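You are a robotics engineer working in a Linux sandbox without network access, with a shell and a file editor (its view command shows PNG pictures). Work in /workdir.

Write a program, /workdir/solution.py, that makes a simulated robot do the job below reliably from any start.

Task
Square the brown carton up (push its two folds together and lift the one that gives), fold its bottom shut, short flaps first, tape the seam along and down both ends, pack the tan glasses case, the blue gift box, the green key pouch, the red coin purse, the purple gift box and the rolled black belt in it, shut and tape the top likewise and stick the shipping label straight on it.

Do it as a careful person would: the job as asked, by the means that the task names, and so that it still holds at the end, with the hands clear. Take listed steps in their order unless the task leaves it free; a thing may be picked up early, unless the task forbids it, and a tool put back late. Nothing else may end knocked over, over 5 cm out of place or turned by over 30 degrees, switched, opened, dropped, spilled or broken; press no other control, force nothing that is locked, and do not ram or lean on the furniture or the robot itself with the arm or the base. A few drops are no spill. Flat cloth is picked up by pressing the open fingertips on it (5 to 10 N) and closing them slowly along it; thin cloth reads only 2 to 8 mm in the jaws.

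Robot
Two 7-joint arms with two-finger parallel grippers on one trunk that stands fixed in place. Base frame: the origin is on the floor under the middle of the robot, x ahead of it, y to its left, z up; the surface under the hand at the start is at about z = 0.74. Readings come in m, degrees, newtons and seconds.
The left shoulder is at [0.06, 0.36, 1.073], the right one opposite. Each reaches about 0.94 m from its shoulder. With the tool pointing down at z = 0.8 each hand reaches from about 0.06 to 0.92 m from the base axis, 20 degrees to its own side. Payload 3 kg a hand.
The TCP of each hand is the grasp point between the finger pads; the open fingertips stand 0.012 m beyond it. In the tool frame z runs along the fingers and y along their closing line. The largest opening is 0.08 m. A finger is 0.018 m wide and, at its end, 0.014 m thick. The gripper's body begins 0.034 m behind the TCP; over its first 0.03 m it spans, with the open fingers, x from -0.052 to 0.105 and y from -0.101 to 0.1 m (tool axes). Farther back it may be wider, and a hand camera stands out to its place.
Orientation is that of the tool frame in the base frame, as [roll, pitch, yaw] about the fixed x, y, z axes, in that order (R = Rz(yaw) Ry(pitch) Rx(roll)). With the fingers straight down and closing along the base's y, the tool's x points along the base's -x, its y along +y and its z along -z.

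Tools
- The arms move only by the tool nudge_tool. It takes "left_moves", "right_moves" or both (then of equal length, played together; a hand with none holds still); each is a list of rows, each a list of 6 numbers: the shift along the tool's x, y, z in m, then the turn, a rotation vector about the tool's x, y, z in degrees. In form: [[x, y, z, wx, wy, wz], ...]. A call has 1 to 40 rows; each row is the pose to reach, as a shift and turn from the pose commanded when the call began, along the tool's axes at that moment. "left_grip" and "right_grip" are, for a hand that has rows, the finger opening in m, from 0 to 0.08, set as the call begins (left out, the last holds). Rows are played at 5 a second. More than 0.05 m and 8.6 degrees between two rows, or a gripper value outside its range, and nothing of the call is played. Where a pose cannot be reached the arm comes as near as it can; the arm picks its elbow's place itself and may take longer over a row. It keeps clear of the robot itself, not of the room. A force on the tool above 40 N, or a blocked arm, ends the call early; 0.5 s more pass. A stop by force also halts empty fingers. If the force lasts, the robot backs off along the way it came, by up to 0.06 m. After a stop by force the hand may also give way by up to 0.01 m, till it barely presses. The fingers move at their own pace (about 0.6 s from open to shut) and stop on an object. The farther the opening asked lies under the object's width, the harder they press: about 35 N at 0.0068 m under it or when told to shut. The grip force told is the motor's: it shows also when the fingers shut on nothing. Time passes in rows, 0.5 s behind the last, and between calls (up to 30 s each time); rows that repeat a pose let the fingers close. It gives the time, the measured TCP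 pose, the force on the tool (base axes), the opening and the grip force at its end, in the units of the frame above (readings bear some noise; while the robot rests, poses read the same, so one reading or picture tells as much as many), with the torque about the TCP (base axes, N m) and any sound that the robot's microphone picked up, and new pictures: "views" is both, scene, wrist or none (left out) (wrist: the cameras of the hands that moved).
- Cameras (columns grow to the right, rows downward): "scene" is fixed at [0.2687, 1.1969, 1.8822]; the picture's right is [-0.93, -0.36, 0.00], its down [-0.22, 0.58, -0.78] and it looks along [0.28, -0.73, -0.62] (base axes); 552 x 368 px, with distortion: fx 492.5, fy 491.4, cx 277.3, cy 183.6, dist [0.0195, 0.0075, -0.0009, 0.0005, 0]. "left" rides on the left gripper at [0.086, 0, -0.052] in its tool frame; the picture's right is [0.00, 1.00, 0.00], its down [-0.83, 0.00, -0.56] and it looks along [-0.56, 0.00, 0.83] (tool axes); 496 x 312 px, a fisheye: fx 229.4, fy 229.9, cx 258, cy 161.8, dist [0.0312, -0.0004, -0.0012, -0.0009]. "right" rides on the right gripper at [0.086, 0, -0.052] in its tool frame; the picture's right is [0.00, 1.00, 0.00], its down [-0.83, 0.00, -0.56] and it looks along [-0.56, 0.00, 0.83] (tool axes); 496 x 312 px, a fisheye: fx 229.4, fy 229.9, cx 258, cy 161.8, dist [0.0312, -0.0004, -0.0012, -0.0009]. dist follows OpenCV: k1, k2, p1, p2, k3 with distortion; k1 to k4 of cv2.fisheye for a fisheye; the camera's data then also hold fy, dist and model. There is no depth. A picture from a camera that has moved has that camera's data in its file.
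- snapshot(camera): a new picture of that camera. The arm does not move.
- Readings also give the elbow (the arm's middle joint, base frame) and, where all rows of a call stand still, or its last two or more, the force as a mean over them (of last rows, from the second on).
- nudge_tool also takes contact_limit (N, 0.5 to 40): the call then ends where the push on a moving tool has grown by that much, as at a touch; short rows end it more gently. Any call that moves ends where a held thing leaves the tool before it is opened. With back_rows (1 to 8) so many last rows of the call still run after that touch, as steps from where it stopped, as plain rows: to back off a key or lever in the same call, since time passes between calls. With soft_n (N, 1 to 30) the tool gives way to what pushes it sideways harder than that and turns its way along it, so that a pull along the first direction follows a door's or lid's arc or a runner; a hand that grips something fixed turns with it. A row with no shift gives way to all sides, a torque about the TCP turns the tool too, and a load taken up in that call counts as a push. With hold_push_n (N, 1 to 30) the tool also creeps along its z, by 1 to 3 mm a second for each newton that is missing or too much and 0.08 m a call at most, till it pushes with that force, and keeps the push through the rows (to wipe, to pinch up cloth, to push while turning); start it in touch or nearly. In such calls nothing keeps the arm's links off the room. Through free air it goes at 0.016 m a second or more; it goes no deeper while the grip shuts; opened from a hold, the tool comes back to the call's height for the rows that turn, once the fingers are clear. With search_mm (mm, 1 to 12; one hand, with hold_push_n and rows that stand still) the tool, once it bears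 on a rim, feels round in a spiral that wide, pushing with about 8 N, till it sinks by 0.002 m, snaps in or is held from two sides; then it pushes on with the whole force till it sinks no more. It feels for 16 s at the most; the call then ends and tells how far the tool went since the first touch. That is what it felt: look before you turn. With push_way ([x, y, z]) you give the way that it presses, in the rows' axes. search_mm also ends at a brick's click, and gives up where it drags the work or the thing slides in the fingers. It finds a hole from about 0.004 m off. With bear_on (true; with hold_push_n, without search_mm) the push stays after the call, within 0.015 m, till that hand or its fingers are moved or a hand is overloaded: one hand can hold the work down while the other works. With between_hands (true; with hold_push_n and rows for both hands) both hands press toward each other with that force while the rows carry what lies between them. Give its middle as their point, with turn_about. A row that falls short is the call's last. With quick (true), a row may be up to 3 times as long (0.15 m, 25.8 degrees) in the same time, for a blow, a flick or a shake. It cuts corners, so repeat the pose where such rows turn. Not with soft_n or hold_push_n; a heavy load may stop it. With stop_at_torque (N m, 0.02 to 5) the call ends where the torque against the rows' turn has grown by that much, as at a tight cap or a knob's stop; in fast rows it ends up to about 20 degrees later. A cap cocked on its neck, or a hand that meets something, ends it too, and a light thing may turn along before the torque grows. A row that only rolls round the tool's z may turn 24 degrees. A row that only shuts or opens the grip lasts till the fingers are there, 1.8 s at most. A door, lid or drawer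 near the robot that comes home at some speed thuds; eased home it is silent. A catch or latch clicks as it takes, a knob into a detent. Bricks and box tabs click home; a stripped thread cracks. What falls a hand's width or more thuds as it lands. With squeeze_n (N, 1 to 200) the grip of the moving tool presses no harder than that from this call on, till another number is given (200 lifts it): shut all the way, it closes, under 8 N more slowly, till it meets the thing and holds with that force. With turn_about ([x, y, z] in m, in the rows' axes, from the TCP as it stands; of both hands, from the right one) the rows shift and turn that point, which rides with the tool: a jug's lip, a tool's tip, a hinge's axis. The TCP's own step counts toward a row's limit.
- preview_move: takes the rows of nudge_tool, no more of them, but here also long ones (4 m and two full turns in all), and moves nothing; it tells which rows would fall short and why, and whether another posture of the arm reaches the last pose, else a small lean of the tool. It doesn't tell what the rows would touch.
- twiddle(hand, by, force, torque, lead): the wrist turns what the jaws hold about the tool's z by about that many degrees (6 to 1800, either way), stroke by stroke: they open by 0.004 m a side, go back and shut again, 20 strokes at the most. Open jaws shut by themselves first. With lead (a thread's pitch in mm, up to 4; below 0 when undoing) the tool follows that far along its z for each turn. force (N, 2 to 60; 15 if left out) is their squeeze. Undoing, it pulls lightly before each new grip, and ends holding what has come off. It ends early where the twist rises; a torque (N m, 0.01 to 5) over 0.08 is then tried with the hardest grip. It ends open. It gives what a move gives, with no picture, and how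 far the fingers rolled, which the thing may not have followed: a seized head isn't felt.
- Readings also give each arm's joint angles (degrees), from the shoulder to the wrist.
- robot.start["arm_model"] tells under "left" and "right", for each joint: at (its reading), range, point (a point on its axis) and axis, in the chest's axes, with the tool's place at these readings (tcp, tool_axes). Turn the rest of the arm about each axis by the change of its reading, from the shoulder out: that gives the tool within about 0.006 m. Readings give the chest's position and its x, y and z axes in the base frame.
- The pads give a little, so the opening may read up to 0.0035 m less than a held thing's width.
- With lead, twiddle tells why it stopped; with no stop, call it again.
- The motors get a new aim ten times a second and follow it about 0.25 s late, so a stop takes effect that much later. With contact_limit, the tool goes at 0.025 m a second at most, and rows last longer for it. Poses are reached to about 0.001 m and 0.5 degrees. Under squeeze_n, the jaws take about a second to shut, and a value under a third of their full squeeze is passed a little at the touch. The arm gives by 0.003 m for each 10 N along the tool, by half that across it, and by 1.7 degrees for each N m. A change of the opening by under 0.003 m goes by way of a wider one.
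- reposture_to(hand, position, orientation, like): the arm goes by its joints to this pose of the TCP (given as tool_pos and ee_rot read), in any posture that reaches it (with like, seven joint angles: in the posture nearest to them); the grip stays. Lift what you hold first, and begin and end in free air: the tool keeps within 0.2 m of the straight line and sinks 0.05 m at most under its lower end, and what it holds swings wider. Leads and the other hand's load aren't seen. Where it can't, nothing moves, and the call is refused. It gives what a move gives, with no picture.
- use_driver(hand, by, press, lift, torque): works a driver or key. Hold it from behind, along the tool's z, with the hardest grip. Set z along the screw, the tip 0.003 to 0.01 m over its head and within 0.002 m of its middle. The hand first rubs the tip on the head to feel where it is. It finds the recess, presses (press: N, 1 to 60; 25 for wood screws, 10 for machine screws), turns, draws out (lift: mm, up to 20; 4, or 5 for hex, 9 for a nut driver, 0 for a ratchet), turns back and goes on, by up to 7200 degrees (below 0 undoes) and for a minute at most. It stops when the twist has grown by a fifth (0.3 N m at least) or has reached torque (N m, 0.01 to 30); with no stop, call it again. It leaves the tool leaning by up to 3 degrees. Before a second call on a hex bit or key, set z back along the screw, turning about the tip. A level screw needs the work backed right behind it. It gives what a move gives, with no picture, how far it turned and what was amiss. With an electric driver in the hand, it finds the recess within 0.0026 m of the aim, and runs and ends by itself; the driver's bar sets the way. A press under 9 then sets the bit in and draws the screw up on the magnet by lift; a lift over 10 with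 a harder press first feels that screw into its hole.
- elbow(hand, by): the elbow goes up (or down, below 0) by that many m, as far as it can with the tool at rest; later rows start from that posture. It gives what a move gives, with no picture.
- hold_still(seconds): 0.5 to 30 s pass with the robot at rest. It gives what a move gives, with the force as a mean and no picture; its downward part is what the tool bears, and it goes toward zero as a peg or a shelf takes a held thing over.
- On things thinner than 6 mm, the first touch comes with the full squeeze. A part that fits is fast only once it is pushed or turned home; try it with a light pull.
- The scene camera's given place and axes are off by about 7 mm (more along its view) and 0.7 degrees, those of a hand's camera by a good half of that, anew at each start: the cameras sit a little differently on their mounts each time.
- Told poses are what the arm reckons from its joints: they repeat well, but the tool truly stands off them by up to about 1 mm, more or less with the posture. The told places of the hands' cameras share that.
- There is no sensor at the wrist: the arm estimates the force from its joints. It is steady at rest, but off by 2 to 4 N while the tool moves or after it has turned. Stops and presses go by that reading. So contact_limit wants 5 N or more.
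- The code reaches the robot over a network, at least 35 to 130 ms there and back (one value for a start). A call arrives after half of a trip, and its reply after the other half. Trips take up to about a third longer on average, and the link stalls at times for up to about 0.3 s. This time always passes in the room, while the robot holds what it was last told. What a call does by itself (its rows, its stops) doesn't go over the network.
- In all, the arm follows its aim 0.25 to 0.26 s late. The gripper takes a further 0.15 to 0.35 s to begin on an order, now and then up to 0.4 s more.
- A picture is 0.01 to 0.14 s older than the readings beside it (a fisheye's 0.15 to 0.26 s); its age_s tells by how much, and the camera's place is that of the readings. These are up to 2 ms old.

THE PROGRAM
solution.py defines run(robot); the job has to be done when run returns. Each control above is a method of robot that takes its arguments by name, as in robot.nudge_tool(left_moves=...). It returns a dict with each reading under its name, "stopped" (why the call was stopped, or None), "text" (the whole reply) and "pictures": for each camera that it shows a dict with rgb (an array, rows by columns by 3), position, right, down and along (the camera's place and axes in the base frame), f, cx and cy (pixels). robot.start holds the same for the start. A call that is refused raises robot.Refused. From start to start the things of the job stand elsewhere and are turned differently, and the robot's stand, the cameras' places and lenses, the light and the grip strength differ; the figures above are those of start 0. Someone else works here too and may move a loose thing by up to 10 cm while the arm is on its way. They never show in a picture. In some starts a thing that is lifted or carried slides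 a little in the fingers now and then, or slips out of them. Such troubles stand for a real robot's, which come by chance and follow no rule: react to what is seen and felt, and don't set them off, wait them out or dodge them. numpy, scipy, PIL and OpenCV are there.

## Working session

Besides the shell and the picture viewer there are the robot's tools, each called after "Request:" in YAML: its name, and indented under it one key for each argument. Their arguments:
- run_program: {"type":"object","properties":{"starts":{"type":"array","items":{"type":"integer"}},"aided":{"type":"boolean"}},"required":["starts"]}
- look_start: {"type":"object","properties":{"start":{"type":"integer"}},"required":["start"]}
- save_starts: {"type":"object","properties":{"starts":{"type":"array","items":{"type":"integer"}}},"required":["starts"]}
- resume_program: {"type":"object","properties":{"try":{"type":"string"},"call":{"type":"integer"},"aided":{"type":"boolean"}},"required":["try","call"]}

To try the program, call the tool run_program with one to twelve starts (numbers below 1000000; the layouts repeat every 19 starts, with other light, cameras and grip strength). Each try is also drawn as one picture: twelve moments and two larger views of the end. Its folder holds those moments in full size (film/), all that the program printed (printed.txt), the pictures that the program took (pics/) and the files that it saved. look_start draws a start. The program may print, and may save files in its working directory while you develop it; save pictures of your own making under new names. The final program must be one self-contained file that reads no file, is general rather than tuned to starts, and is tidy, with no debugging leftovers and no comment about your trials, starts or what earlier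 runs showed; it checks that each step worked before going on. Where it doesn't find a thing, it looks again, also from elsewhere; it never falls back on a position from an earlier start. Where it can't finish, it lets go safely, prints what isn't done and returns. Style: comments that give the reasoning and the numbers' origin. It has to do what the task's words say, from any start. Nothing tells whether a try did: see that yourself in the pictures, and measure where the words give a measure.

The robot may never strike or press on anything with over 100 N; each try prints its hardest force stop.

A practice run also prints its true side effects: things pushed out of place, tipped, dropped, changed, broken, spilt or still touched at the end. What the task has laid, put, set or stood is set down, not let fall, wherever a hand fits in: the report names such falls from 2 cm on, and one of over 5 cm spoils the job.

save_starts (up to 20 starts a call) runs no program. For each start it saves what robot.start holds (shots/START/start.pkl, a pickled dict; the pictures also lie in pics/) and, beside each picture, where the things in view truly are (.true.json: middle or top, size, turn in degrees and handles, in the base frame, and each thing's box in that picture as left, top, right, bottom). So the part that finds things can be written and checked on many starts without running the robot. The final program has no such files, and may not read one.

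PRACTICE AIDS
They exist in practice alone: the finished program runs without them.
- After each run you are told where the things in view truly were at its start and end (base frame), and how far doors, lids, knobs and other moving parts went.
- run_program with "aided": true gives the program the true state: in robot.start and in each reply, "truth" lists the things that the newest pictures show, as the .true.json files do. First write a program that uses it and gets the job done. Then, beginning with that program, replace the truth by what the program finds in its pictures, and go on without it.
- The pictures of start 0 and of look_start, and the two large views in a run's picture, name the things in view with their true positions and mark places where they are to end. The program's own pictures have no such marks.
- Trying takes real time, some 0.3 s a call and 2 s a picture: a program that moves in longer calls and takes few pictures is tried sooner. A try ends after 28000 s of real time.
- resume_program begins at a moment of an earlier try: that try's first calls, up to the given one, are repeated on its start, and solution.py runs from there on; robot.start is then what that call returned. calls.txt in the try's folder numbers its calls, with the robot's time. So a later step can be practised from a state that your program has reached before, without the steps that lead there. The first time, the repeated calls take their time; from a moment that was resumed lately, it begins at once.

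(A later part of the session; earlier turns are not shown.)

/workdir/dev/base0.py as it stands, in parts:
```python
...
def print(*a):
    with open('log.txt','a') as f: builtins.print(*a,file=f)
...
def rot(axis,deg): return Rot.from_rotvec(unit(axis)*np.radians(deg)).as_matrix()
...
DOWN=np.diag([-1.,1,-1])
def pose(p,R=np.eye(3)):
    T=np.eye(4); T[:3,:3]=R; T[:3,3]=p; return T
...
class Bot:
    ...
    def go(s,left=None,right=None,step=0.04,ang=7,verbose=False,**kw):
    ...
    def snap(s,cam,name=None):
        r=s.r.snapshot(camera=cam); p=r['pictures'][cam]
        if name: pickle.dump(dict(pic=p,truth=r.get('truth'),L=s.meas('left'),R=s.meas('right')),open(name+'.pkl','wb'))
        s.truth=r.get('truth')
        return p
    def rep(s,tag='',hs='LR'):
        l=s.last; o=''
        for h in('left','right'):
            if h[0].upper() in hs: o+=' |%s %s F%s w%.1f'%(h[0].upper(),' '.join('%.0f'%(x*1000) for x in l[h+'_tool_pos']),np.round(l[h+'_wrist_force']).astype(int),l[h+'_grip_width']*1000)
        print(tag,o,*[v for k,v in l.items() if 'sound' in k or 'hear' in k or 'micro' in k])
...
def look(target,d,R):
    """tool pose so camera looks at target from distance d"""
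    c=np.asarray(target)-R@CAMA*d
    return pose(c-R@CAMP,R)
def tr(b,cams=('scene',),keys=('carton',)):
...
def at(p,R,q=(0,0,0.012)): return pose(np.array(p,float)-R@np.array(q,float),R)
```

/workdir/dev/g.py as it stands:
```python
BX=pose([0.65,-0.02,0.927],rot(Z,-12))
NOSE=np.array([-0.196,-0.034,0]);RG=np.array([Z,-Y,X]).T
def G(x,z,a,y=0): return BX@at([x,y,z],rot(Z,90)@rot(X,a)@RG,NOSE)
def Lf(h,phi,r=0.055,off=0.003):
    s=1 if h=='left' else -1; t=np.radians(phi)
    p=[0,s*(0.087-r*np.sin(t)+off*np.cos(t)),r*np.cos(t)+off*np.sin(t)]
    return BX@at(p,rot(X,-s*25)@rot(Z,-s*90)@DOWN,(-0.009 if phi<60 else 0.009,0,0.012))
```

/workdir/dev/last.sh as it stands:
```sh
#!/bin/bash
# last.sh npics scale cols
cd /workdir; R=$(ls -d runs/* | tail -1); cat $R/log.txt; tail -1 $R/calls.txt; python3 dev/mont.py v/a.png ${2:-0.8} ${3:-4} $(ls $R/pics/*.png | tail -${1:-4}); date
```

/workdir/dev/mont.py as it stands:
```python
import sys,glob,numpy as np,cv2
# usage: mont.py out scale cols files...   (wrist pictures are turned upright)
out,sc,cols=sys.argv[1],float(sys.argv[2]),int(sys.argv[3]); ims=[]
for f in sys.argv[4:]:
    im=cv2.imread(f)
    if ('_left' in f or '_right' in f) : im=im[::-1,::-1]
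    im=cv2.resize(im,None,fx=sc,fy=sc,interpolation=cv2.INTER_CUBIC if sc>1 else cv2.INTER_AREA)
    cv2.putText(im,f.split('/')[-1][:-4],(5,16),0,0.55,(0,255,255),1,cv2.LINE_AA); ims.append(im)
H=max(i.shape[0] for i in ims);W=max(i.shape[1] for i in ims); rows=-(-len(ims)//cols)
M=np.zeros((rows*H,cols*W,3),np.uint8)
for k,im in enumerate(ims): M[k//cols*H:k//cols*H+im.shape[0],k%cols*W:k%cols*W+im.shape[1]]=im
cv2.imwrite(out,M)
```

Request:
resume_program:
  try: "022_start2"
  call: 101
  aided: true

```text
start 2: the program ran to its end; ended at 242 s after 22 calls; force stops 0; side effects: order gun is still touched; picture: runs/026_start2/film.png
truly, at the start (base frame, m): brown carton middle [0.738, 0.035, 0.742], turned -90.0 degrees; tan glasses case middle [0.737, 0.368, 0.756], turned 106.0 degrees; brown carton inside top [0.693, 0.035, 0.828], turned -90.0 degrees; blue gift box middle [0.707, -0.547, 0.751], turned -17.0 degrees; green key pouch middle [0.595, -0.501, 0.751], turned 97.0 degrees; red coin purse middle [0.735, 0.24, 0.752], turned -167.0 degrees; purple gift box middle [0.88, -0.517, 0.754], turned 151.0 degrees; rolled black belt middle [0.64, 0.277, 0.755], turned 103.0 degrees; shipping label middle [0.848, 0.3, 0.815], turned -90.0 degrees; brown carton right bottom flap middle [0.648, -0.17, 0.745], turned to -0.0 degrees (shut 90.0, open 0.0); brown carton back bottom flap middle [0.644, -0.135, 0.752], turned to 0.0 degrees (shut 90.0, open 0.0); brown carton left bottom flap middle [0.648, 0.07, 0.749], turned to 0.0 degrees (shut 90.0, open 0.0); brown carton back wall middle [0.738, -0.135, 0.752], turned to 178.0 degrees (shut 90.0, open 0.0); brown carton front bottom flap middle [0.644, 0.035, 0.742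], turned to 0.0 degrees (shut 90.0, open 0.0); red tape gun middle [0.752, -0.35, 0.769], turned 0.0 degrees; brown carton left wall middle [0.738, 0.07, 0.749], turned to 2.0 degrees (shut 90.0, open 0.0)
truly, at the end (base frame, m): tan glasses case middle [0.737, 0.368, 0.756], turned 106.0 degrees; brown carton inside top [0.646, -0.024, 0.921], turned -12.0 degrees; blue gift box middle [0.707, -0.547, 0.751], turned -17.0 degrees; green key pouch middle [0.595, -0.501, 0.751], turned 97.0 degrees; red coin purse middle [0.735, 0.24, 0.752], turned -167.0 degrees; purple gift box middle [0.88, -0.517, 0.754], turned 151.0 degrees; rolled black belt middle [0.64, 0.277, 0.755], turned 103.0 degrees; shipping label middle [0.848, 0.3, 0.815], turned -90.0 degrees; red tape gun middle [0.6, -0.014, 1.091], turned -11.0 degrees; brown carton right bottom flap middle [0.725, -0.039, 0.923], turned to 90.0 degrees (shut 90.0, open 0.0); brown carton back bottom flap middle [0.658, 0.019, 0.927], turned to 90.3 degrees (shut 90.0, open 0.0); brown carton right wall middle [0.767, -0.049, 0.876], turned to 88.9 degrees (shut 90.0, open 0.0); brown carton back wall middle [0.667, 0.061, 0.876], turned to 91.1 degrees (shut 90.0, open 0.0); brown carton front bottom flap middle [0.637, -0.066, 0.927], turned to 90.3 degrees (shut 90.0, open 0.0); brown carton left bottom flap middle [0.571, -0.008, 0.923], turned to 90.0 degrees (shut 90.0, open 0.0); brown carton right top flap middle [0.767, -0.049, 0.787], turned to -0.0 degrees (shut 90.0, open 0.0)
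truly, parts that move: brown carton right bottom flap turns from 90 (shut) to 0 (open) degrees: -0 at the start, -0 to 90 on the way, 90 at the end; brown carton back bottom flap turns from 90 (shut) to 0 (open) degrees: 0 at the start, 0 to 90.3 on the way, 90.3 at the end; brown carton left bottom flap turns from 90 (shut) to 0 (open) degrees: 0 at the start, 0 to 90 on the way, 90 at the end; brown carton back wall turns from 90 (shut) to 0 (open) degrees: 178 at the start, 91.1 to 178 on the way, 91.1 at the end; brown carton front bottom flap turns from 90 (shut) to 0 (open) degrees: 0 at the start, 0 to 90.3 on the way, 90.3 at the end; brown carton left wall turns from 90 (shut) to 0 (open) degrees: 2 at the start, 2 to 88.9 on the way, 88.9 at the end; brown carton left top flap turns from 90 (shut) to 0 (open) degrees: -0 at the start, -0 to -0 on the way, -0 at the end; brown carton back top flap turns from 90 (shut) to 0 (open) degrees: 1.3 at the start, 1 to 1.4 on the way, 1.3 at the end
```

```bash
cd /workdir; dev/last.sh 2 1.5 2
```

```text
0.14  |R 835 -64 1063 F[ 3  2 -7] w21.8
0.134  |R 830 -64 1063 F[ 4  1 -6] w21.8
0.13  |R 826 -63 1064 F[ 6  1 -6] w21.8
0.126  |R 823 -63 1064 F[ 9  0 -6] w21.8
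0.122  |R 819 -63 1065 F[ 9  1 -7] w22.2
-0.045  |R 820 -62 1074 F[ 8  0 -7] w22.2 rip
-0.035  |R 820 -62 1084 F[ 7  1 -7] w22.2
-0.025  |R 819 -63 1094 F[ 9  2 -6] w22.2 rip
-0.015  |R 819 -63 1104 F[ 8  1 -6] w22.2
-0.004  |R 819 -62 1115 F[ 8  2 -7] w22.2 rip
0.13 0  |R 825 -62 1119 F[ 3  2 -6] w22.2
0.131 0.007  |R 825 -62 1126 F[ 4  3 -5] w21.8
0.127 0.012  |R 822 -62 1131 F[ 3  2 -5] w21.8
0.12 0.014  |R 816 -60 1134 F[ 3  2 -4] w21.8
0.11 0.012  |R 789 -54 1137 F[4 2 1] w21.8 rip
0.09 0.012  |R 769 -50 1137 F[4 3 3] w21.8 rip
0.04 0.012  |R 720 -40 1137 F[4 2 4] w21.8 rip
   TRUTH brown carton inside [0.646, -0.024, 0.921] yaw -12.0 tilt None; red tape gun [0.737, -0.042, 1.081] yaw 133.0 tilt 90
mid  |R 565 -7 1137 F[4 2 3] w21.8 rip, rip, rip
resync left  [ 0.0606 14.8083] n: row 16 (row 16: the arm would meet the other arm; short by 0.004 m and 1.0 degrees)
123 242.0 s snapshot
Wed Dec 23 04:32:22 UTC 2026
```

View /workdir/v/a.png

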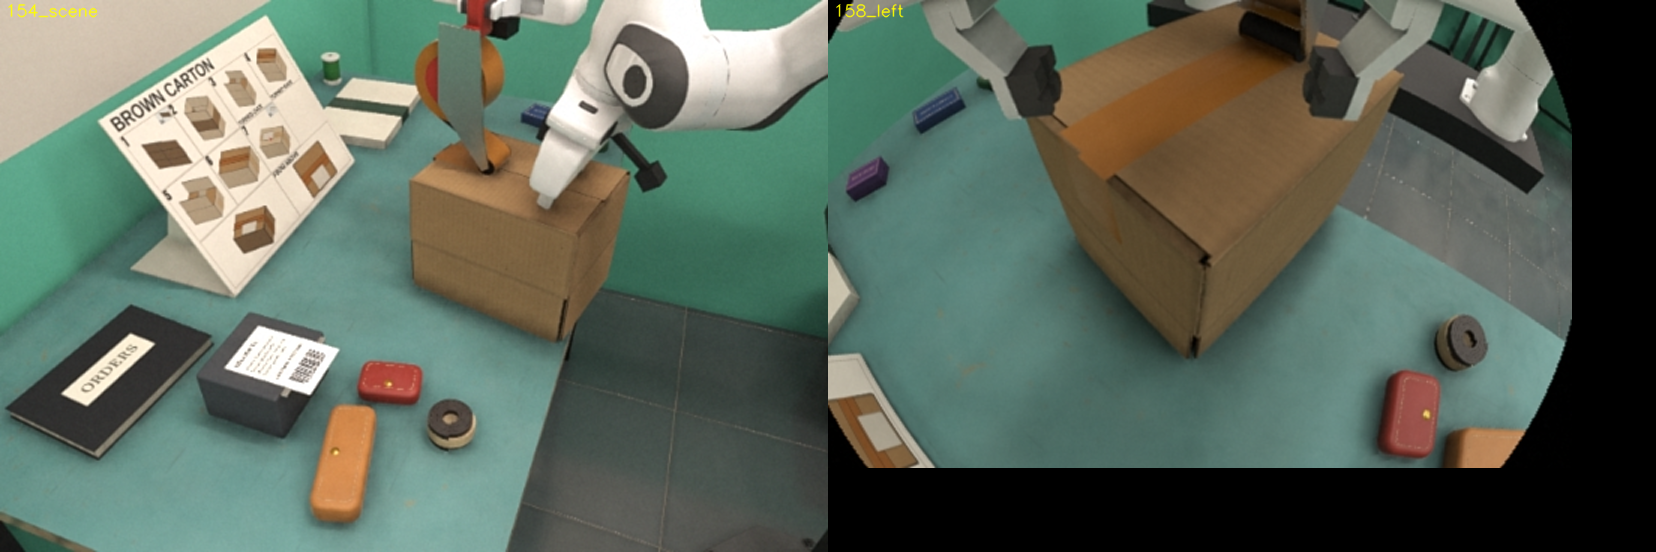

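```bash
cd /workdir; tail -6 runs/026_start2/calls.txt
cat > dev/e16.py <<'E'
def run(robot):
    global BX
    b=Bot(robot); BX=pose([0.6475,-0.024,0.927],rot(Z,-12)); b.cmd['right']=G(-0.05,0.012,-20); BX=pose([0.646,-0.024,0.927],rot(Z,-12))
    RL=rot(X,-35)@rot(Z,-90)@DOWN; q=(0.009,0,0.012)
    b.go(left=[BX@at([0.03,0.065,0.04],RL,q),BX@at([0.03,0.065,-0.003],RL,q)],step=0.02); b.rep('held')
    b.go(right=[G(-0.08,0.011,-35),G(-0.112,0.009,-50)],step=0.01); b.rep('end')
    for x,z in((-0.12,0.009),(-0.128,0.012),(-0.136,0.006),(-0.138,-0.003),(-0.134,-0.004),(-0.131,-0.005),(-0.131,-0.015),(-0.131,-0.025),(-0.131,-0.035),(-0.131,-0.045),(-0.131,-0.055)):
        b.go(right=G(x,z,-55),step=0.005); b.rep('%g %g'%(x,z),'R')
    tr(b,('scene',),('inside',)); print(b.last['right_joint angles'])
    for a in(-45,-40,-35,-30,-25,-20):
        t=np.radians(90+a); d=max(0.0125,-0.011*np.cos(t)+0.0235*np.sin(t))
        b.go(right=G(-0.117-d,-0.055,a)); b.rep(str(a),'R')
        if 'snap' in (b.last.get('heard') or ''): break
    b.snap('scene')
    for k in range(1,4):
        b.go(right=G(-0.119-d-0.012*k,-0.055,a)); b.rep('pull','R')
    tr(b,('scene',),('inside','gun'))
    b.go(right=[G(-0.2,-0.05,-30),G(-0.2,0.0,-20,-0.2)])
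    T=b.cmd['left']
    b.go(left=[pose([0,0,0.06])@T,pose([0.5,0.15,1.05],rot(Z,-40)@DOWN),BX@look([-0.12,0,-0.03],0.2,rot(Z,-20)@rot(Y,-35)@DOWN)]); tr(b,('left',),('inside','bottom flap'))
E
cat dev/base0.py dev/g.py dev/e16.py > solution.py
```

```text
118 232.1 s nudge_tool
119 232.2 s snapshot
120 234.4 s nudge_tool
121 238.2 s nudge_tool
122 242.0 s nudge_tool
123 242.0 s snapshot
```

Request:
resume_program:
  try: "026_start2"
  call: 121
  aided: true

```text
start 2: the program ran to its end; ended at 272 s after 28 calls; force stops 1, the hardest at 46 N; side effects: order gun is still touched; picture: runs/027_start2/film.png
truly, at the start (base frame, m): brown carton middle [0.738, 0.035, 0.742], turned -90.0 degrees; tan glasses case middle [0.737, 0.368, 0.756], turned 106.0 degrees; brown carton inside top [0.693, 0.035, 0.828], turned -90.0 degrees; blue gift box middle [0.707, -0.547, 0.751], turned -17.0 degrees; green key pouch middle [0.595, -0.501, 0.751], turned 97.0 degrees; red coin purse middle [0.735, 0.24, 0.752], turned -167.0 degrees; purple gift box middle [0.88, -0.517, 0.754], turned 151.0 degrees; rolled black belt middle [0.64, 0.277, 0.755], turned 103.0 degrees; shipping label middle [0.848, 0.3, 0.815], turned -90.0 degrees; brown carton right bottom flap middle [0.648, -0.17, 0.745], turned to -0.0 degrees (shut 90.0, open 0.0); brown carton back bottom flap middle [0.644, -0.135, 0.752], turned to 0.0 degrees (shut 90.0, open 0.0); brown carton left bottom flap middle [0.648, 0.07, 0.749], turned to 0.0 degrees (shut 90.0, open 0.0); brown carton back wall middle [0.738, -0.135, 0.752], turned to 178.0 degrees (shut 90.0, open 0.0); brown carton front bottom flap middle [0.644, 0.035, 0.742], turned to 0.0 degrees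 (shut 90.0, open 0.0); red tape gun middle [0.752, -0.35, 0.769], turned 0.0 degrees; brown carton left wall middle [0.738, 0.07, 0.749], turned to 2.0 degrees (shut 90.0, open 0.0)
truly, at the end (base frame, m): brown carton middle [0.712, -0.11, 0.876], turned -2.0 degrees; tan glasses case middle [0.737, 0.368, 0.756], turned 106.0 degrees; brown carton inside top [0.715, -0.023, 0.921], turned -2.0 degrees; blue gift box middle [0.707, -0.547, 0.751], turned -17.0 degrees; green key pouch middle [0.595, -0.501, 0.751], turned 97.0 degrees; red coin purse middle [0.735, 0.24, 0.752], turned -167.0 degrees; purple gift box middle [0.88, -0.517, 0.754], turned 151.0 degrees; rolled black belt middle [0.64, 0.277, 0.755], turned 103.0 degrees; shipping label middle [0.848, 0.3, 0.815], turned -90.0 degrees; red tape gun middle [0.407, -0.18, 1.081], turned -22.0 degrees; brown carton left wall middle [0.595, -0.019, 0.876], turned to 88.9 degrees (shut 90.0, open 0.0); brown carton left bottom flap middle [0.638, -0.021, 0.923], turned to 89.9 degrees (shut 90.0, open 0.0); brown carton left top flap middle [0.595, -0.019, 0.787], turned to -0.0 degrees (shut 90.0, open 0.0); brown carton back bottom flap middle [0.72, 0.02, 0.927], turned to 90.2 degrees (shut 90.0, open 0.0); brown carton back wall middle [0.721, 0.063, 0.876], turned to 91.1 degrees (shut 90.0, open 0.0); brown carton front bottom flap middle [0.713, -0.067, 0.927], turned to 90.2 degrees (shut 90.0, open 0.0)
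truly, parts that move: brown carton right bottom flap turns from 90 (shut) to 0 (open) degrees: -0 at the start, -0 to -0 on the way, -0 at the end; brown carton back bottom flap turns from 90 (shut) to 0 (open) degrees: 0 at the start, 0 to 90.3 on the way, 90.2 at the end; brown carton left bottom flap turns from 90 (shut) to 0 (open) degrees: 0 at the start, 0 to 90 on the way, 89.9 at the end; brown carton back wall turns from 90 (shut) to 0 (open) degrees: 178 at the start, 91.1 to 178 on the way, 91.1 at the end; brown carton front bottom flap turns from 90 (shut) to 0 (open) degrees: 0 at the start, 0 to 90.3 on the way, 90.2 at the end; brown carton left wall turns from 90 (shut) to 0 (open) degrees: 2 at the start, 2 to 88.9 on the way, 88.9 at the end; brown carton left top flap turns from 90 (shut) to 0 (open) degrees: -0 at the start, -0 to -0 on the way, -0 at the end; brown carton right wall turns from 90 (shut) to 0 (open) degrees: 88.9 at the start, 88.9 to 88.9 on the way, 88.9 at the end
```

```bash
cd /workdir; dev/last.sh 4 1.3 2
```

```text
held  |L 689 33 944 F[ 2 -4 18] w80.0 |R 565 -7 1137 F[3 2 3] w21.8
end  |L 689 33 944 F[ 2 -3 19] w80.0 |R 412 26 1090 F[4 2 2] w21.8 rip, rip, rip
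-0.12 0.009  |R 391 30 1078 F[2 1 0] w21.8
-0.128 0.012  |R 383 32 1080 F[ 2  2 -6] w21.8
-0.136 0.006  |R 376 33 1074 F[ 2  1 -6] w21.8
-0.138 -0.003  |R 374 34 1065 F[ 2  2 -6] w21.8
-0.134 -0.004  |R 377 33 1064 F[-1  3 -5] w21.8 rip
-0.131 -0.005  |R 379 33 1064 F[-3  2 -4] w21.8
-0.131 -0.015  |R 376 35 1057 F[-12   3  10] w21.8
-0.131 -0.025  |R 378 36 1049 F[-11   4  13] w22.2
-0.131 -0.035  |R 377 36 1038 F[-9  2 11] w23.0
-0.131 -0.045  |R 376 36 1029 F[-14   3  12] w24.2
-0.131 -0.055  |R 376 36 1018 F[-13   2  11] w25.4
   TRUTH brown carton inside [0.675, -0.024, 0.921] yaw -8.0 tilt None
[-36.2, -20.5, 77.2, 157.4, 144.2, 80.5, -26.3]
-45  |R 404 29 1040 F[-13   1  13] w26.5
-40  |R 420 26 1051 F[-10   2  14] w26.9
-35  |R 432 24 1060 F[-14   2  21] w27.7
-30  |R 447 21 1068 F[-16   2  25] w28.5
-25  |R 461 19 1075 F[-14   4  26] w28.9
resync right stopped in row 1 (right hand): the force on the tool passed its limit  [0.0163 7.4969]
-20  |R 469 18 1078 F[ 3  1 -6] w21.8
pull  |R 465 14 1068 F[ 4  1 -5] w21.8 snap
pull  |R 454 18 1069 F[ 2  2 -6] w21.8
pull  |R 442 20 1069 F[ 2  1 -6] w21.8
   TRUTH brown carton inside [0.715, -0.023, 0.921] yaw -2.0 tilt None; red tape gun [0.473, 0.01, 1.025] yaw -22.0 tilt 87
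   TRUTH brown carton inside [0.715, -0.023, 0.921] yaw -2.0 tilt None; left bottom flap=89.9; back bottom flap=90.2; front bottom flap=90.2
149 271.8 s snapshot
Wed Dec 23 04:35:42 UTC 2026
```

View /workdir/v/a.png

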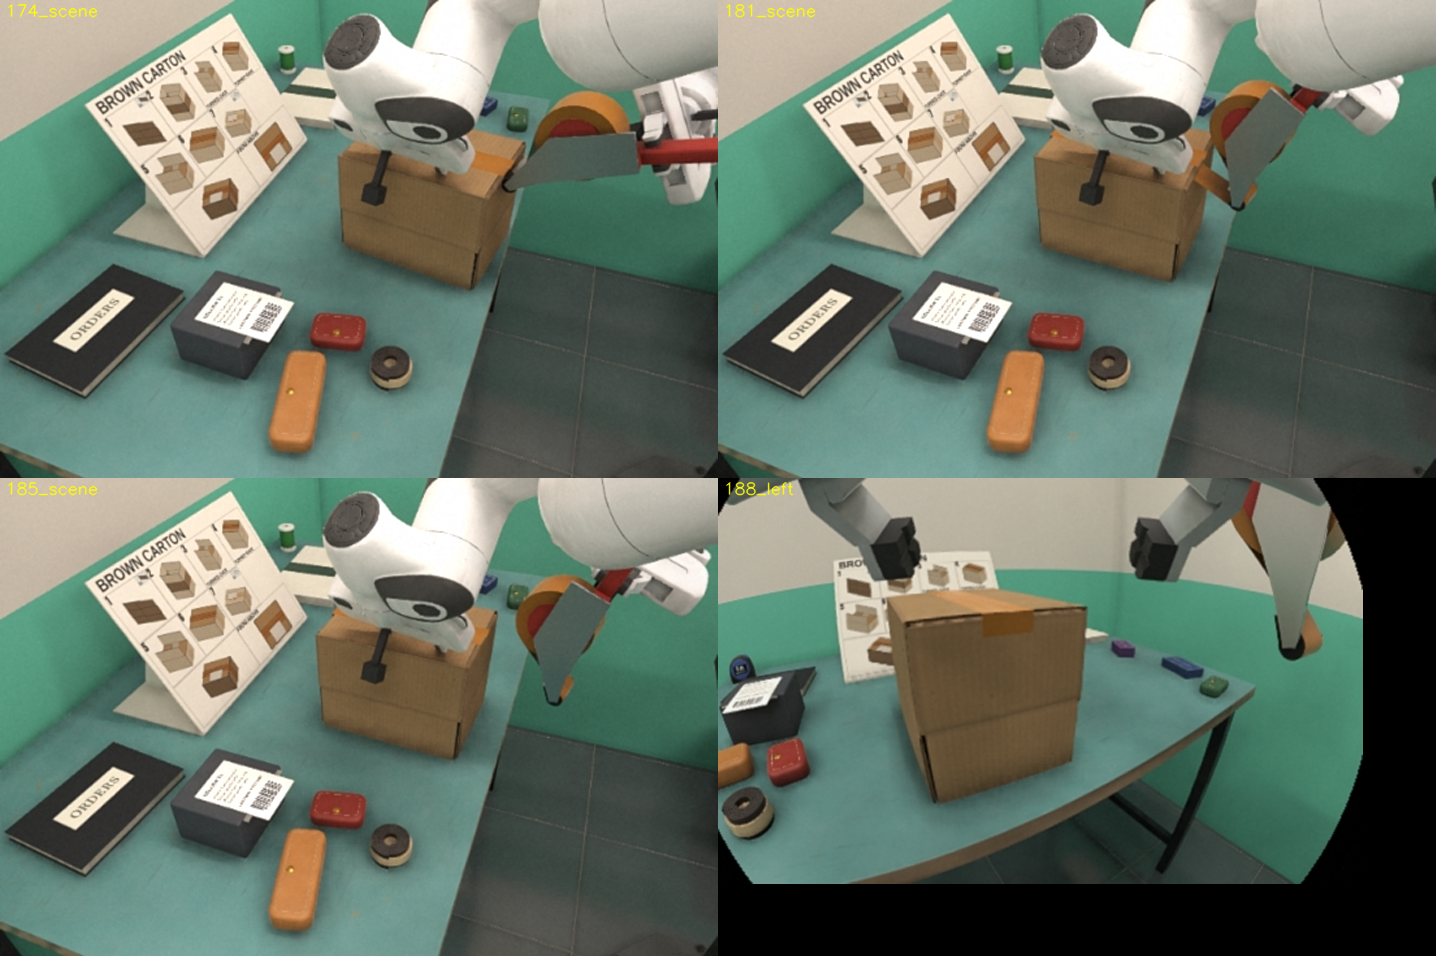

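```bash
cd /workdir; python3 -c "
import cv2,numpy as np
def c(f,x,y,r):
    im=cv2.imread(f); return cv2.resize(im[y-r:y+r,x-r:x+r],(500,500),interpolation=cv2.INTER_CUBIC)
a=[c('runs/002_start2/pics/012_right.png',350,180,35),c('runs/002_start2/pics/015_right.png',325,175,50),c('runs/002_start2/pics/026_right.png',200,110,45)]
b=[c('runs/027_start2/pics/174_scene.png',392,138,30),c('runs/027_start2/pics/181_scene.png',395,140,35),c('runs/027_start2/pics/188_left.png',440,115,35)]
cv2.imwrite('v/a.png',np.vstack([np.hstack(a),np.hstack(b)]))"; ls runs/004_start15/pics runs/005*/pics runs/006*/pics | grep png | tr '\n' ' '
```

```text
000_left.png 000_right.png 000_scene.png 012_left.png 019_left.png 025_left.png 028_left.png 030_left.png 032_left.png 035_left.png 037_left.png 039_left.png 040_scene.png 000_left.png 000_right.png 000_scene.png 017_left.png 023_left.png 026_left.png 027_scene.png 000_left.png 000_right.png 000_scene.png 006_left.png 008_scene.png 010_scene.png 012_scene.png 014_scene.png 016_scene.png 018_scene.png 022_scene.png 025_scene.png 028_left.png 
```

View /workdir/v/a.png

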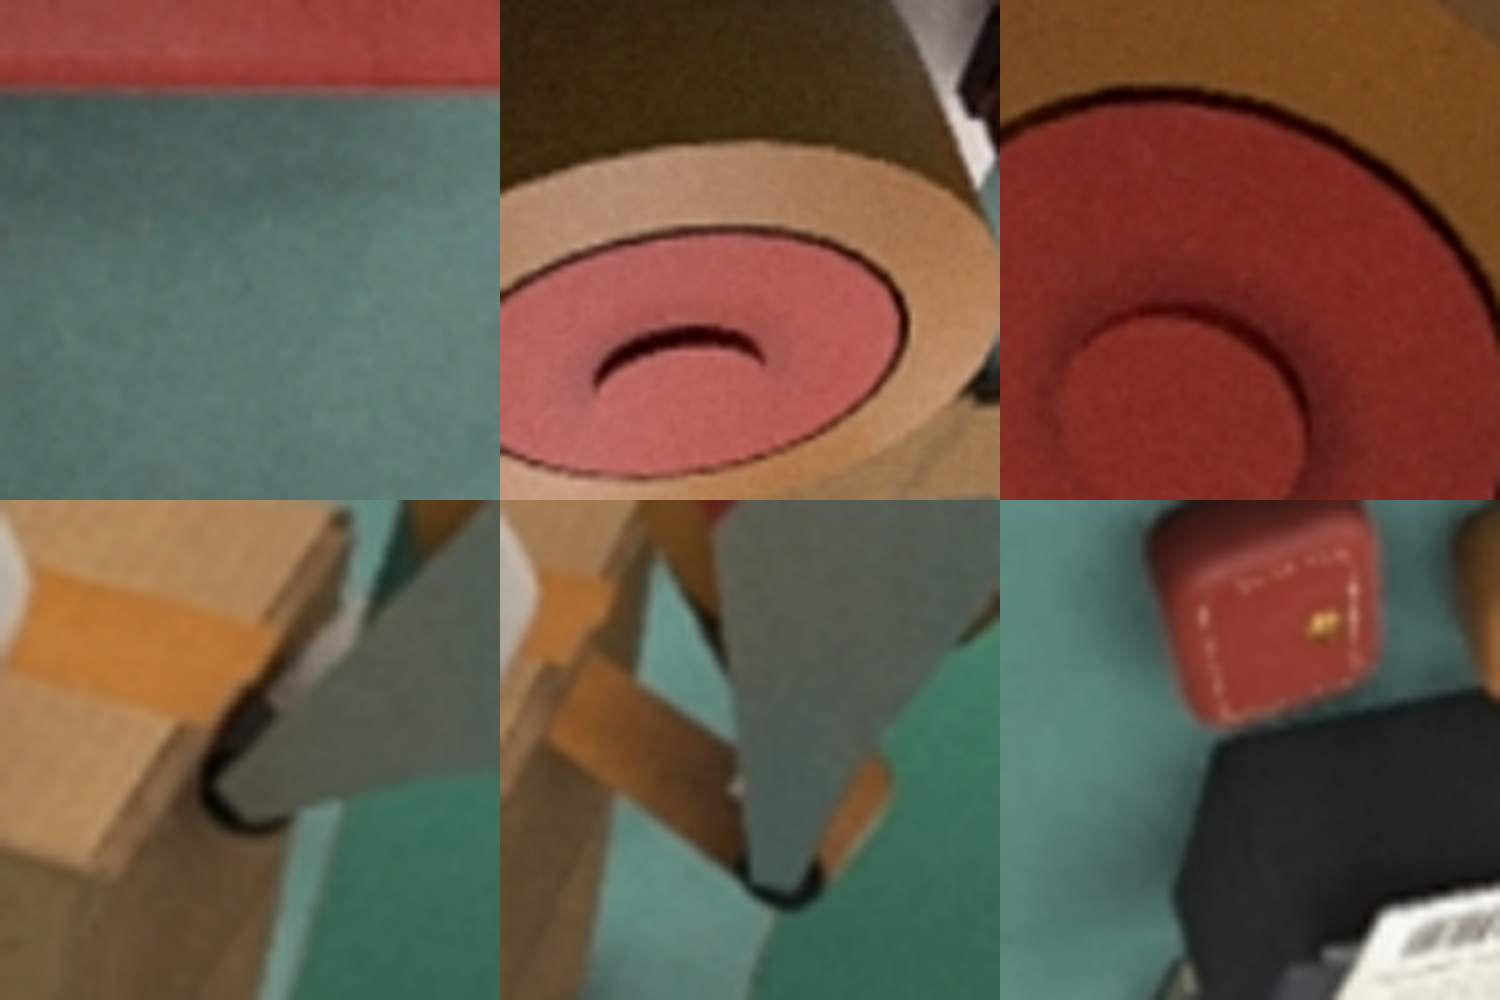

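```bash
cd /workdir; python3 -c "
import cv2,glob
print([ (cv2.imread('shots/%d/pics/000_left.png'%i).shape[:2],cv2.imread('shots/%d/pics/000_scene.png'%i).shape[:2]) for i in range(19)])"
cat > dev/e17.py <<'E'
def run(robot):
    global BX
    b=Bot(robot); BX=pose([0.6475,-0.024,0.927],rot(Z,-12)); b.cmd['right']=G(0.04,0.012,0); BX=pose([0.646,-0.024,0.927],rot(Z,-12))
    RL=rot(X,-45)@rot(Z,-90)@DOWN; q=(0.009,0,0.012)
    b.go(left=[BX@at([0.0,0.07,0.04],RL,q),BX@at([0.0,0.07,-0.003],RL,q)],step=0.02); b.rep('held')
    x=0.04
    for a in(0,10,20,27,34):
        b.go(right=[G(x,0.018,a)]); b.rep('air %g'%a,'R')
        b.go(right=[G(x-0.008,0.018,a)]); b.rep('air moved','R');x-=0.008
        b.go(right=[G(x,0.013,a)]); b.rep('down','R')
        for k in range(2):
            x-=0.008; b.go(right=[G(x,0.013,a)],step=0.004); b.rep('roll','R')
    tr(b,('scene','left'),('inside',))
E
cat dev/base0.py dev/g.py dev/e17.py > solution.py
```

```text
[((312, 496), (368, 552)), ((312, 496), (368, 552)), ((312, 496), (368, 552)), ((312, 496), (368, 552)), ((312, 496), (368, 552)), ((312, 496), (368, 552)), ((312, 496), (368, 552)), ((312, 496), (368, 552)), ((312, 496), (368, 552)), ((312, 496), (368, 552)), ((312, 496), (368, 552)), ((312, 496), (368, 552)), ((312, 496), (368, 552)), ((312, 496), (368, 552)), ((312, 496), (368, 552)), ((312, 496), (368, 552)), ((312, 496), (368, 552)), ((312, 496), (368, 552)), ((312, 496), (368, 552))]
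```

Request:
resume_program:
  try: "026_start2"
  call: 120
  aided: true

```text
start 2: the program ran to its end; ended at 261 s after 28 calls; force stops 0; side effects: order carton back bottom is still touched; order gun is still touched; picture: runs/028_start2/film.png
truly, at the start (base frame, m): brown carton middle [0.738, 0.035, 0.742], turned -90.0 degrees; tan glasses case middle [0.737, 0.368, 0.756], turned 106.0 degrees; brown carton inside top [0.693, 0.035, 0.828], turned -90.0 degrees; blue gift box middle [0.707, -0.547, 0.751], turned -17.0 degrees; green key pouch middle [0.595, -0.501, 0.751], turned 97.0 degrees; red coin purse middle [0.735, 0.24, 0.752], turned -167.0 degrees; purple gift box middle [0.88, -0.517, 0.754], turned 151.0 degrees; rolled black belt middle [0.64, 0.277, 0.755], turned 103.0 degrees; shipping label middle [0.848, 0.3, 0.815], turned -90.0 degrees; brown carton right bottom flap middle [0.648, -0.17, 0.745], turned to -0.0 degrees (shut 90.0, open 0.0); brown carton back bottom flap middle [0.644, -0.135, 0.752], turned to 0.0 degrees (shut 90.0, open 0.0); brown carton left bottom flap middle [0.648, 0.07, 0.749], turned to 0.0 degrees (shut 90.0, open 0.0); brown carton back wall middle [0.738, -0.135, 0.752], turned to 178.0 degrees (shut 90.0, open 0.0); brown carton front bottom flap middle [0.644, 0.035, 0.742], turned to 0.0 degrees (shut 90.0, open 0.0); red tape gun middle [0.752, -0.35, 0.769], turned 0.0 degrees; brown carton left wall middle [0.738, 0.07, 0.749], turned to 2.0 degrees (shut 90.0, open 0.0)
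truly, at the end (base frame, m): tan glasses case middle [0.737, 0.368, 0.756], turned 106.0 degrees; green key pouch middle [0.595, -0.501, 0.751], turned 97.0 degrees; red coin purse middle [0.735, 0.24, 0.752], turned -167.0 degrees; rolled black belt middle [0.64, 0.277, 0.755], turned 103.0 degrees; shipping label middle [0.848, 0.3, 0.815], turned -90.0 degrees; brown carton back bottom flap middle [0.658, 0.018, 0.927], turned to 90.3 degrees (shut 90.0, open 0.0); brown carton back wall middle [0.667, 0.061, 0.876], turned to 91.2 degrees (shut 90.0, open 0.0); red tape gun middle [0.687, -0.032, 1.029], turned 168.0 degrees; brown carton left bottom flap middle [0.571, -0.008, 0.923], turned to 90.0 degrees (shut 90.0, open 0.0); brown carton right bottom flap middle [0.725, -0.04, 0.923], turned to 90.0 degrees (shut 90.0, open 0.0); brown carton front bottom flap middle [0.637, -0.066, 0.927], turned to 90.3 degrees (shut 90.0, open 0.0); brown carton left wall middle [0.529, 0.001, 0.876], turned to 88.8 degrees (shut 90.0, open 0.0); brown carton right wall middle [0.767, -0.049, 0.876], turned to 88.8 degrees (shut 90.0, open 0.0); brown carton back top flap middle [0.667, 0.06, 0.783], turned to 1.1 degrees (shut 90.0, open 0.0); brown carton left top flap middle [0.529, 0.001, 0.786], turned to -0.0 degrees (shut 90.0, open 0.0); brown carton right top flap middle [0.767, -0.049, 0.786], turned to -0.0 degrees (shut 90.0, open 0.0)
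truly, parts that move: brown carton right bottom flap turns from 90 (shut) to 0 (open) degrees: -0 at the start, -0 to 90 on the way, 90 at the end; brown carton back bottom flap turns from 90 (shut) to 0 (open) degrees: 0 at the start, 0 to 90.3 on the way, 90.3 at the end; brown carton left bottom flap turns from 90 (shut) to 0 (open) degrees: 0 at the start, 0 to 90 on the way, 90 at the end; brown carton back wall turns from 90 (shut) to 0 (open) degrees: 178 at the start, 91.1 to 178 on the way, 91.2 at the end; brown carton front bottom flap turns from 90 (shut) to 0 (open) degrees: 0 at the start, 0 to 90.3 on the way, 90.3 at the end; brown carton left wall turns from 90 (shut) to 0 (open) degrees: 2 at the start, 2 to 88.9 on the way, 88.8 at the end; brown carton left top flap turns from 90 (shut) to 0 (open) degrees: -0 at the start, -0 to -0 on the way, -0 at the end; brown carton right wall turns from 90 (shut) to 0 (open) degrees: 88.9 at the start, 88.8 to 88.9 on the way, 88.8 at the end
```

```bash
cd /workdir; dev/last.sh 2 1.3 2
```

```text
held  |L 662 46 943 F[ 1 -4 22] w80.0 |R 720 -39 1137 F[5 2 2] w21.8
air 0  |R 718 -40 1140 F[ 3  3 -6] w21.8
air moved  |R 711 -38 1141 F[ 3  2 -6] w21.8
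down  |R 711 -38 1138 F[3 1 0] w21.8 rip
roll  |R 703 -36 1137 F[3 2 1] w21.8
roll  |R 696 -34 1138 F[4 1 1] w21.8 rip
air 10  |R 727 -42 1132 F[ 2  2 -6] w21.8
air moved  |R 720 -40 1132 F[ 3  2 -6] w21.8
down  |R 720 -40 1129 F[ 3  1 -1] w21.8
roll  |R 712 -38 1128 F[4 2 2] w21.8 rip
roll  |R 705 -37 1128 F[4 2 1] w21.8
air 20  |R 735 -44 1117 F[ 3  1 -6] w21.8
air moved  |R 728 -42 1118 F[ 3  2 -6] w21.8
down  |R 727 -42 1114 F[ 4  1 -2] w21.8
roll  |R 719 -40 1113 F[ 4  1 -1] w21.8 rip
roll  |R 712 -38 1114 F[3 3 2] w21.8
air 27  |R 731 -42 1103 F[ 4  3 -6] w21.8
air moved  |R 724 -41 1104 F[ 2  2 -5] w21.8
down  |R 725 -40 1101 F[6 3 0] w21.8
roll  |R 717 -40 1101 F[7 2 2] w21.8 rip
roll  |R 709 -38 1101 F[4 2 0] w21.8
air 34  |R 727 -42 1090 F[ 2  2 -6] w21.8
air moved  |R 719 -40 1089 F[ 2  1 -6] w21.8
down  |R 720 -40 1085 F[3 1 0] w21.8
roll  |R 712 -38 1085 F[ 3  1 -1] w21.8 rip
roll  |R 704 -37 1085 F[ 4  1 -2] w21.8
   TRUTH brown carton inside [0.646, -0.024, 0.921] yaw -12.0 tilt None
148 260.8 s snapshot
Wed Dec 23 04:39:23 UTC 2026
```

```bash
cd /workdir; sed -n '121,130p' runs/027_start2/calls.txt
cat > dev/e18.py <<'E'
def run(robot):
    global BX
    b=Bot(robot); BX=pose([0.646,-0.024,0.927],rot(Z,-12)); b.cmd['right']=G(-0.138,-0.003,-55)
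    RL=rot(X,-35)@rot(Z,-90)@DOWN; q=(0.009,0,0.012); b.cmd['left']=BX@at([0.03,0.065,-0.003],RL,q)
    for x,z in((-0.14,-0.01),(-0.14,-0.022),(-0.137,-0.022),(-0.134,-0.022),(-0.131,-0.022),(-0.131,-0.026),(-0.131,-0.03),(-0.131,-0.04),(-0.131,-0.05)):
        b.go(right=G(x,z,-55),step=0.005); b.rep('%g %g'%(x,z),'R')
        if b.last['right_wrist_force'][2]>4: return
    tr(b,('scene',),('inside',))
    for a in(-45,-40,-35,-30,-25,-20):
        t=np.radians(90+a); d=max(0.0125,-0.011*np.cos(t)+0.0235*np.sin(t))
        b.go(right=G(-0.119-d,-0.05,a)); b.rep(str(a),'R')
        if 'snap' in (b.last.get('heard') or '') or b.last['right_wrist_force'][2]>4: break
    b.snap('scene')
    for k in range(1,6):
        b.go(right=G(-0.119-d-0.012*k,-0.05,a)); b.rep('pull','R')
    tr(b,('scene',),('inside','gun'))
    b.go(right=[G(-0.2,-0.05,-30),G(-0.2,0.0,-20,-0.2)])
    T=b.cmd['left']
    b.go(left=[pose([0,0,0.06])@T,pose([0.5,0.15,1.05],rot(Z,-40)@DOWN),BX@look([-0.12,0,-0.03],0.2,rot(Z,-20)@rot(Y,-35)@DOWN)]); tr(b,('left',),('inside','bottom flap'))
E
cat dev/base0.py dev/g.py dev/e18.py > solution.py
```

```text
121 238.2 s nudge_tool
122 241.6 s nudge_tool
123 245.8 s nudge_tool
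124 247.4 s nudge_tool
125 248.5 s nudge_tool
126 249.5 s nudge_tool
127 250.5 s nudge_tool
128 251.2 s nudge_tool
129 252.0 s nudge_tool
130 253.0 s nudge_tool
```

Request:
resume_program:
  try: "027_start2"
  call: 127
  aided: true

```text
start 2: the program ran to its end; ended at 271 s after 22 calls; force stops 0; side effects: order gun is still touched; picture: runs/029_start2/film.png
truly, at the start (base frame, m): brown carton middle [0.738, 0.035, 0.742], turned -90.0 degrees; tan glasses case middle [0.737, 0.368, 0.756], turned 106.0 degrees; brown carton inside top [0.693, 0.035, 0.828], turned -90.0 degrees; blue gift box middle [0.707, -0.547, 0.751], turned -17.0 degrees; green key pouch middle [0.595, -0.501, 0.751], turned 97.0 degrees; red coin purse middle [0.735, 0.24, 0.752], turned -167.0 degrees; purple gift box middle [0.88, -0.517, 0.754], turned 151.0 degrees; rolled black belt middle [0.64, 0.277, 0.755], turned 103.0 degrees; shipping label middle [0.848, 0.3, 0.815], turned -90.0 degrees; brown carton right bottom flap middle [0.648, -0.17, 0.745], turned to -0.0 degrees (shut 90.0, open 0.0); brown carton back bottom flap middle [0.644, -0.135, 0.752], turned to 0.0 degrees (shut 90.0, open 0.0); brown carton left bottom flap middle [0.648, 0.07, 0.749], turned to 0.0 degrees (shut 90.0, open 0.0); brown carton back wall middle [0.738, -0.135, 0.752], turned to 178.0 degrees (shut 90.0, open 0.0); brown carton front bottom flap middle [0.644, 0.035, 0.742], turned to 0.0 degrees (shut 90.0, open 0.0); red tape gun middle [0.752, -0.35, 0.769], turned 0.0 degrees; brown carton left wall middle [0.738, 0.07, 0.749], turned to 2.0 degrees (shut 90.0, open 0.0)
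truly, at the end (base frame, m): brown carton middle [0.63, -0.109, 0.876], turned -11.0 degrees; tan glasses case middle [0.737, 0.368, 0.756], turned 106.0 degrees; brown carton inside top [0.647, -0.024, 0.921], turned -11.0 degrees; blue gift box middle [0.707, -0.547, 0.751], turned -17.0 degrees; green key pouch middle [0.595, -0.501, 0.751], turned 97.0 degrees; red coin purse middle [0.735, 0.24, 0.752], turned -167.0 degrees; purple gift box middle [0.88, -0.517, 0.754], turned 151.0 degrees; rolled black belt middle [0.64, 0.277, 0.755], turned 103.0 degrees; shipping label middle [0.848, 0.3, 0.815], turned -90.0 degrees; red tape gun middle [0.409, -0.178, 1.076], turned -12.0 degrees; brown carton left wall middle [0.53, 0.0, 0.876], turned to 88.9 degrees (shut 90.0, open 0.0); brown carton left bottom flap middle [0.572, -0.009, 0.923], turned to 90.0 degrees (shut 90.0, open 0.0); brown carton left top flap middle [0.53, 0.0, 0.787], turned to -0.0 degrees (shut 90.0, open 0.0); brown carton back bottom flap middle [0.659, 0.019, 0.927], turned to 90.3 degrees (shut 90.0, open 0.0); brown carton front bottom flap middle [0.639, -0.066, 0.927], turned to 90.2 degrees (shut 90.0, open 0.0); brown carton back wall middle [0.668, 0.061, 0.876], turned to 91.1 degrees (shut 90.0, open 0.0)
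truly, parts that move: brown carton right bottom flap turns from 90 (shut) to 0 (open) degrees: -0 at the start, -0 to -0 on the way, -0 at the end; brown carton back bottom flap turns from 90 (shut) to 0 (open) degrees: 0 at the start, 0 to 90.3 on the way, 90.3 at the end; brown carton left bottom flap turns from 90 (shut) to 0 (open) degrees: 0 at the start, 0 to 90 on the way, 90 at the end; brown carton back wall turns from 90 (shut) to 0 (open) degrees: 178 at the start, 91.1 to 178 on the way, 91.1 at the end; brown carton front bottom flap turns from 90 (shut) to 0 (open) degrees: 0 at the start, 0 to 90.3 on the way, 90.2 at the end; brown carton left wall turns from 90 (shut) to 0 (open) degrees: 2 at the start, 2 to 88.9 on the way, 88.9 at the end; brown carton back top flap turns from 90 (shut) to 0 (open) degrees: 1.3 at the start, 1 to 1.3 on the way, 1 at the end; brown carton left top flap turns from 90 (shut) to 0 (open) degrees: -0 at the start, -0 to -0 on the way, -0 at the end
```

```bash
cd /workdir; dev/last.sh 4 1.3 2
```

```text
-0.14 -0.01  |R 372 34 1058 F[ 1  2 -5] w21.8
-0.14 -0.022  |R 372 35 1046 F[ 0  1 -5] w21.8
-0.137 -0.022  |R 374 34 1046 F[ 2  3 -6] w21.8
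-0.134 -0.022  |R 377 34 1046 F[-2  3 -3] w21.8 rip
-0.131 -0.022  |R 379 33 1046 F[-3  2 -4] w21.8
-0.131 -0.026  |R 378 33 1041 F[-4  3 -4] w21.8
-0.131 -0.03  |R 378 33 1038 F[-3  3 -5] w21.8
-0.131 -0.04  |R 379 34 1028 F[-3  2 -4] w21.8 rip
-0.131 -0.05  |R 379 34 1018 F[-3  2 -4] w21.8
   TRUTH 
-45  |R 405 27 1040 F[-1  2 -7] w21.8
-40  |R 419 25 1049 F[-2  2 -6] w21.8 snap
pull  |R 409 26 1049 F[ 2  0 -5] w21.8
pull  |R 396 29 1049 F[ 2  2 -6] w21.8
pull  |R 385 31 1049 F[ 2  1 -5] w21.8
pull  |R 373 34 1050 F[ 2  0 -6] w21.8
pull  |R 361 37 1049 F[ 3  1 -6] w21.8
   TRUTH red tape gun [0.409, 0.027, 1.017] yaw -12.0 tilt 90
   TRUTH left bottom flap=90; back bottom flap=90.3; front bottom flap=90.2
149 271.4 s snapshot
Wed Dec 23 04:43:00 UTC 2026
```

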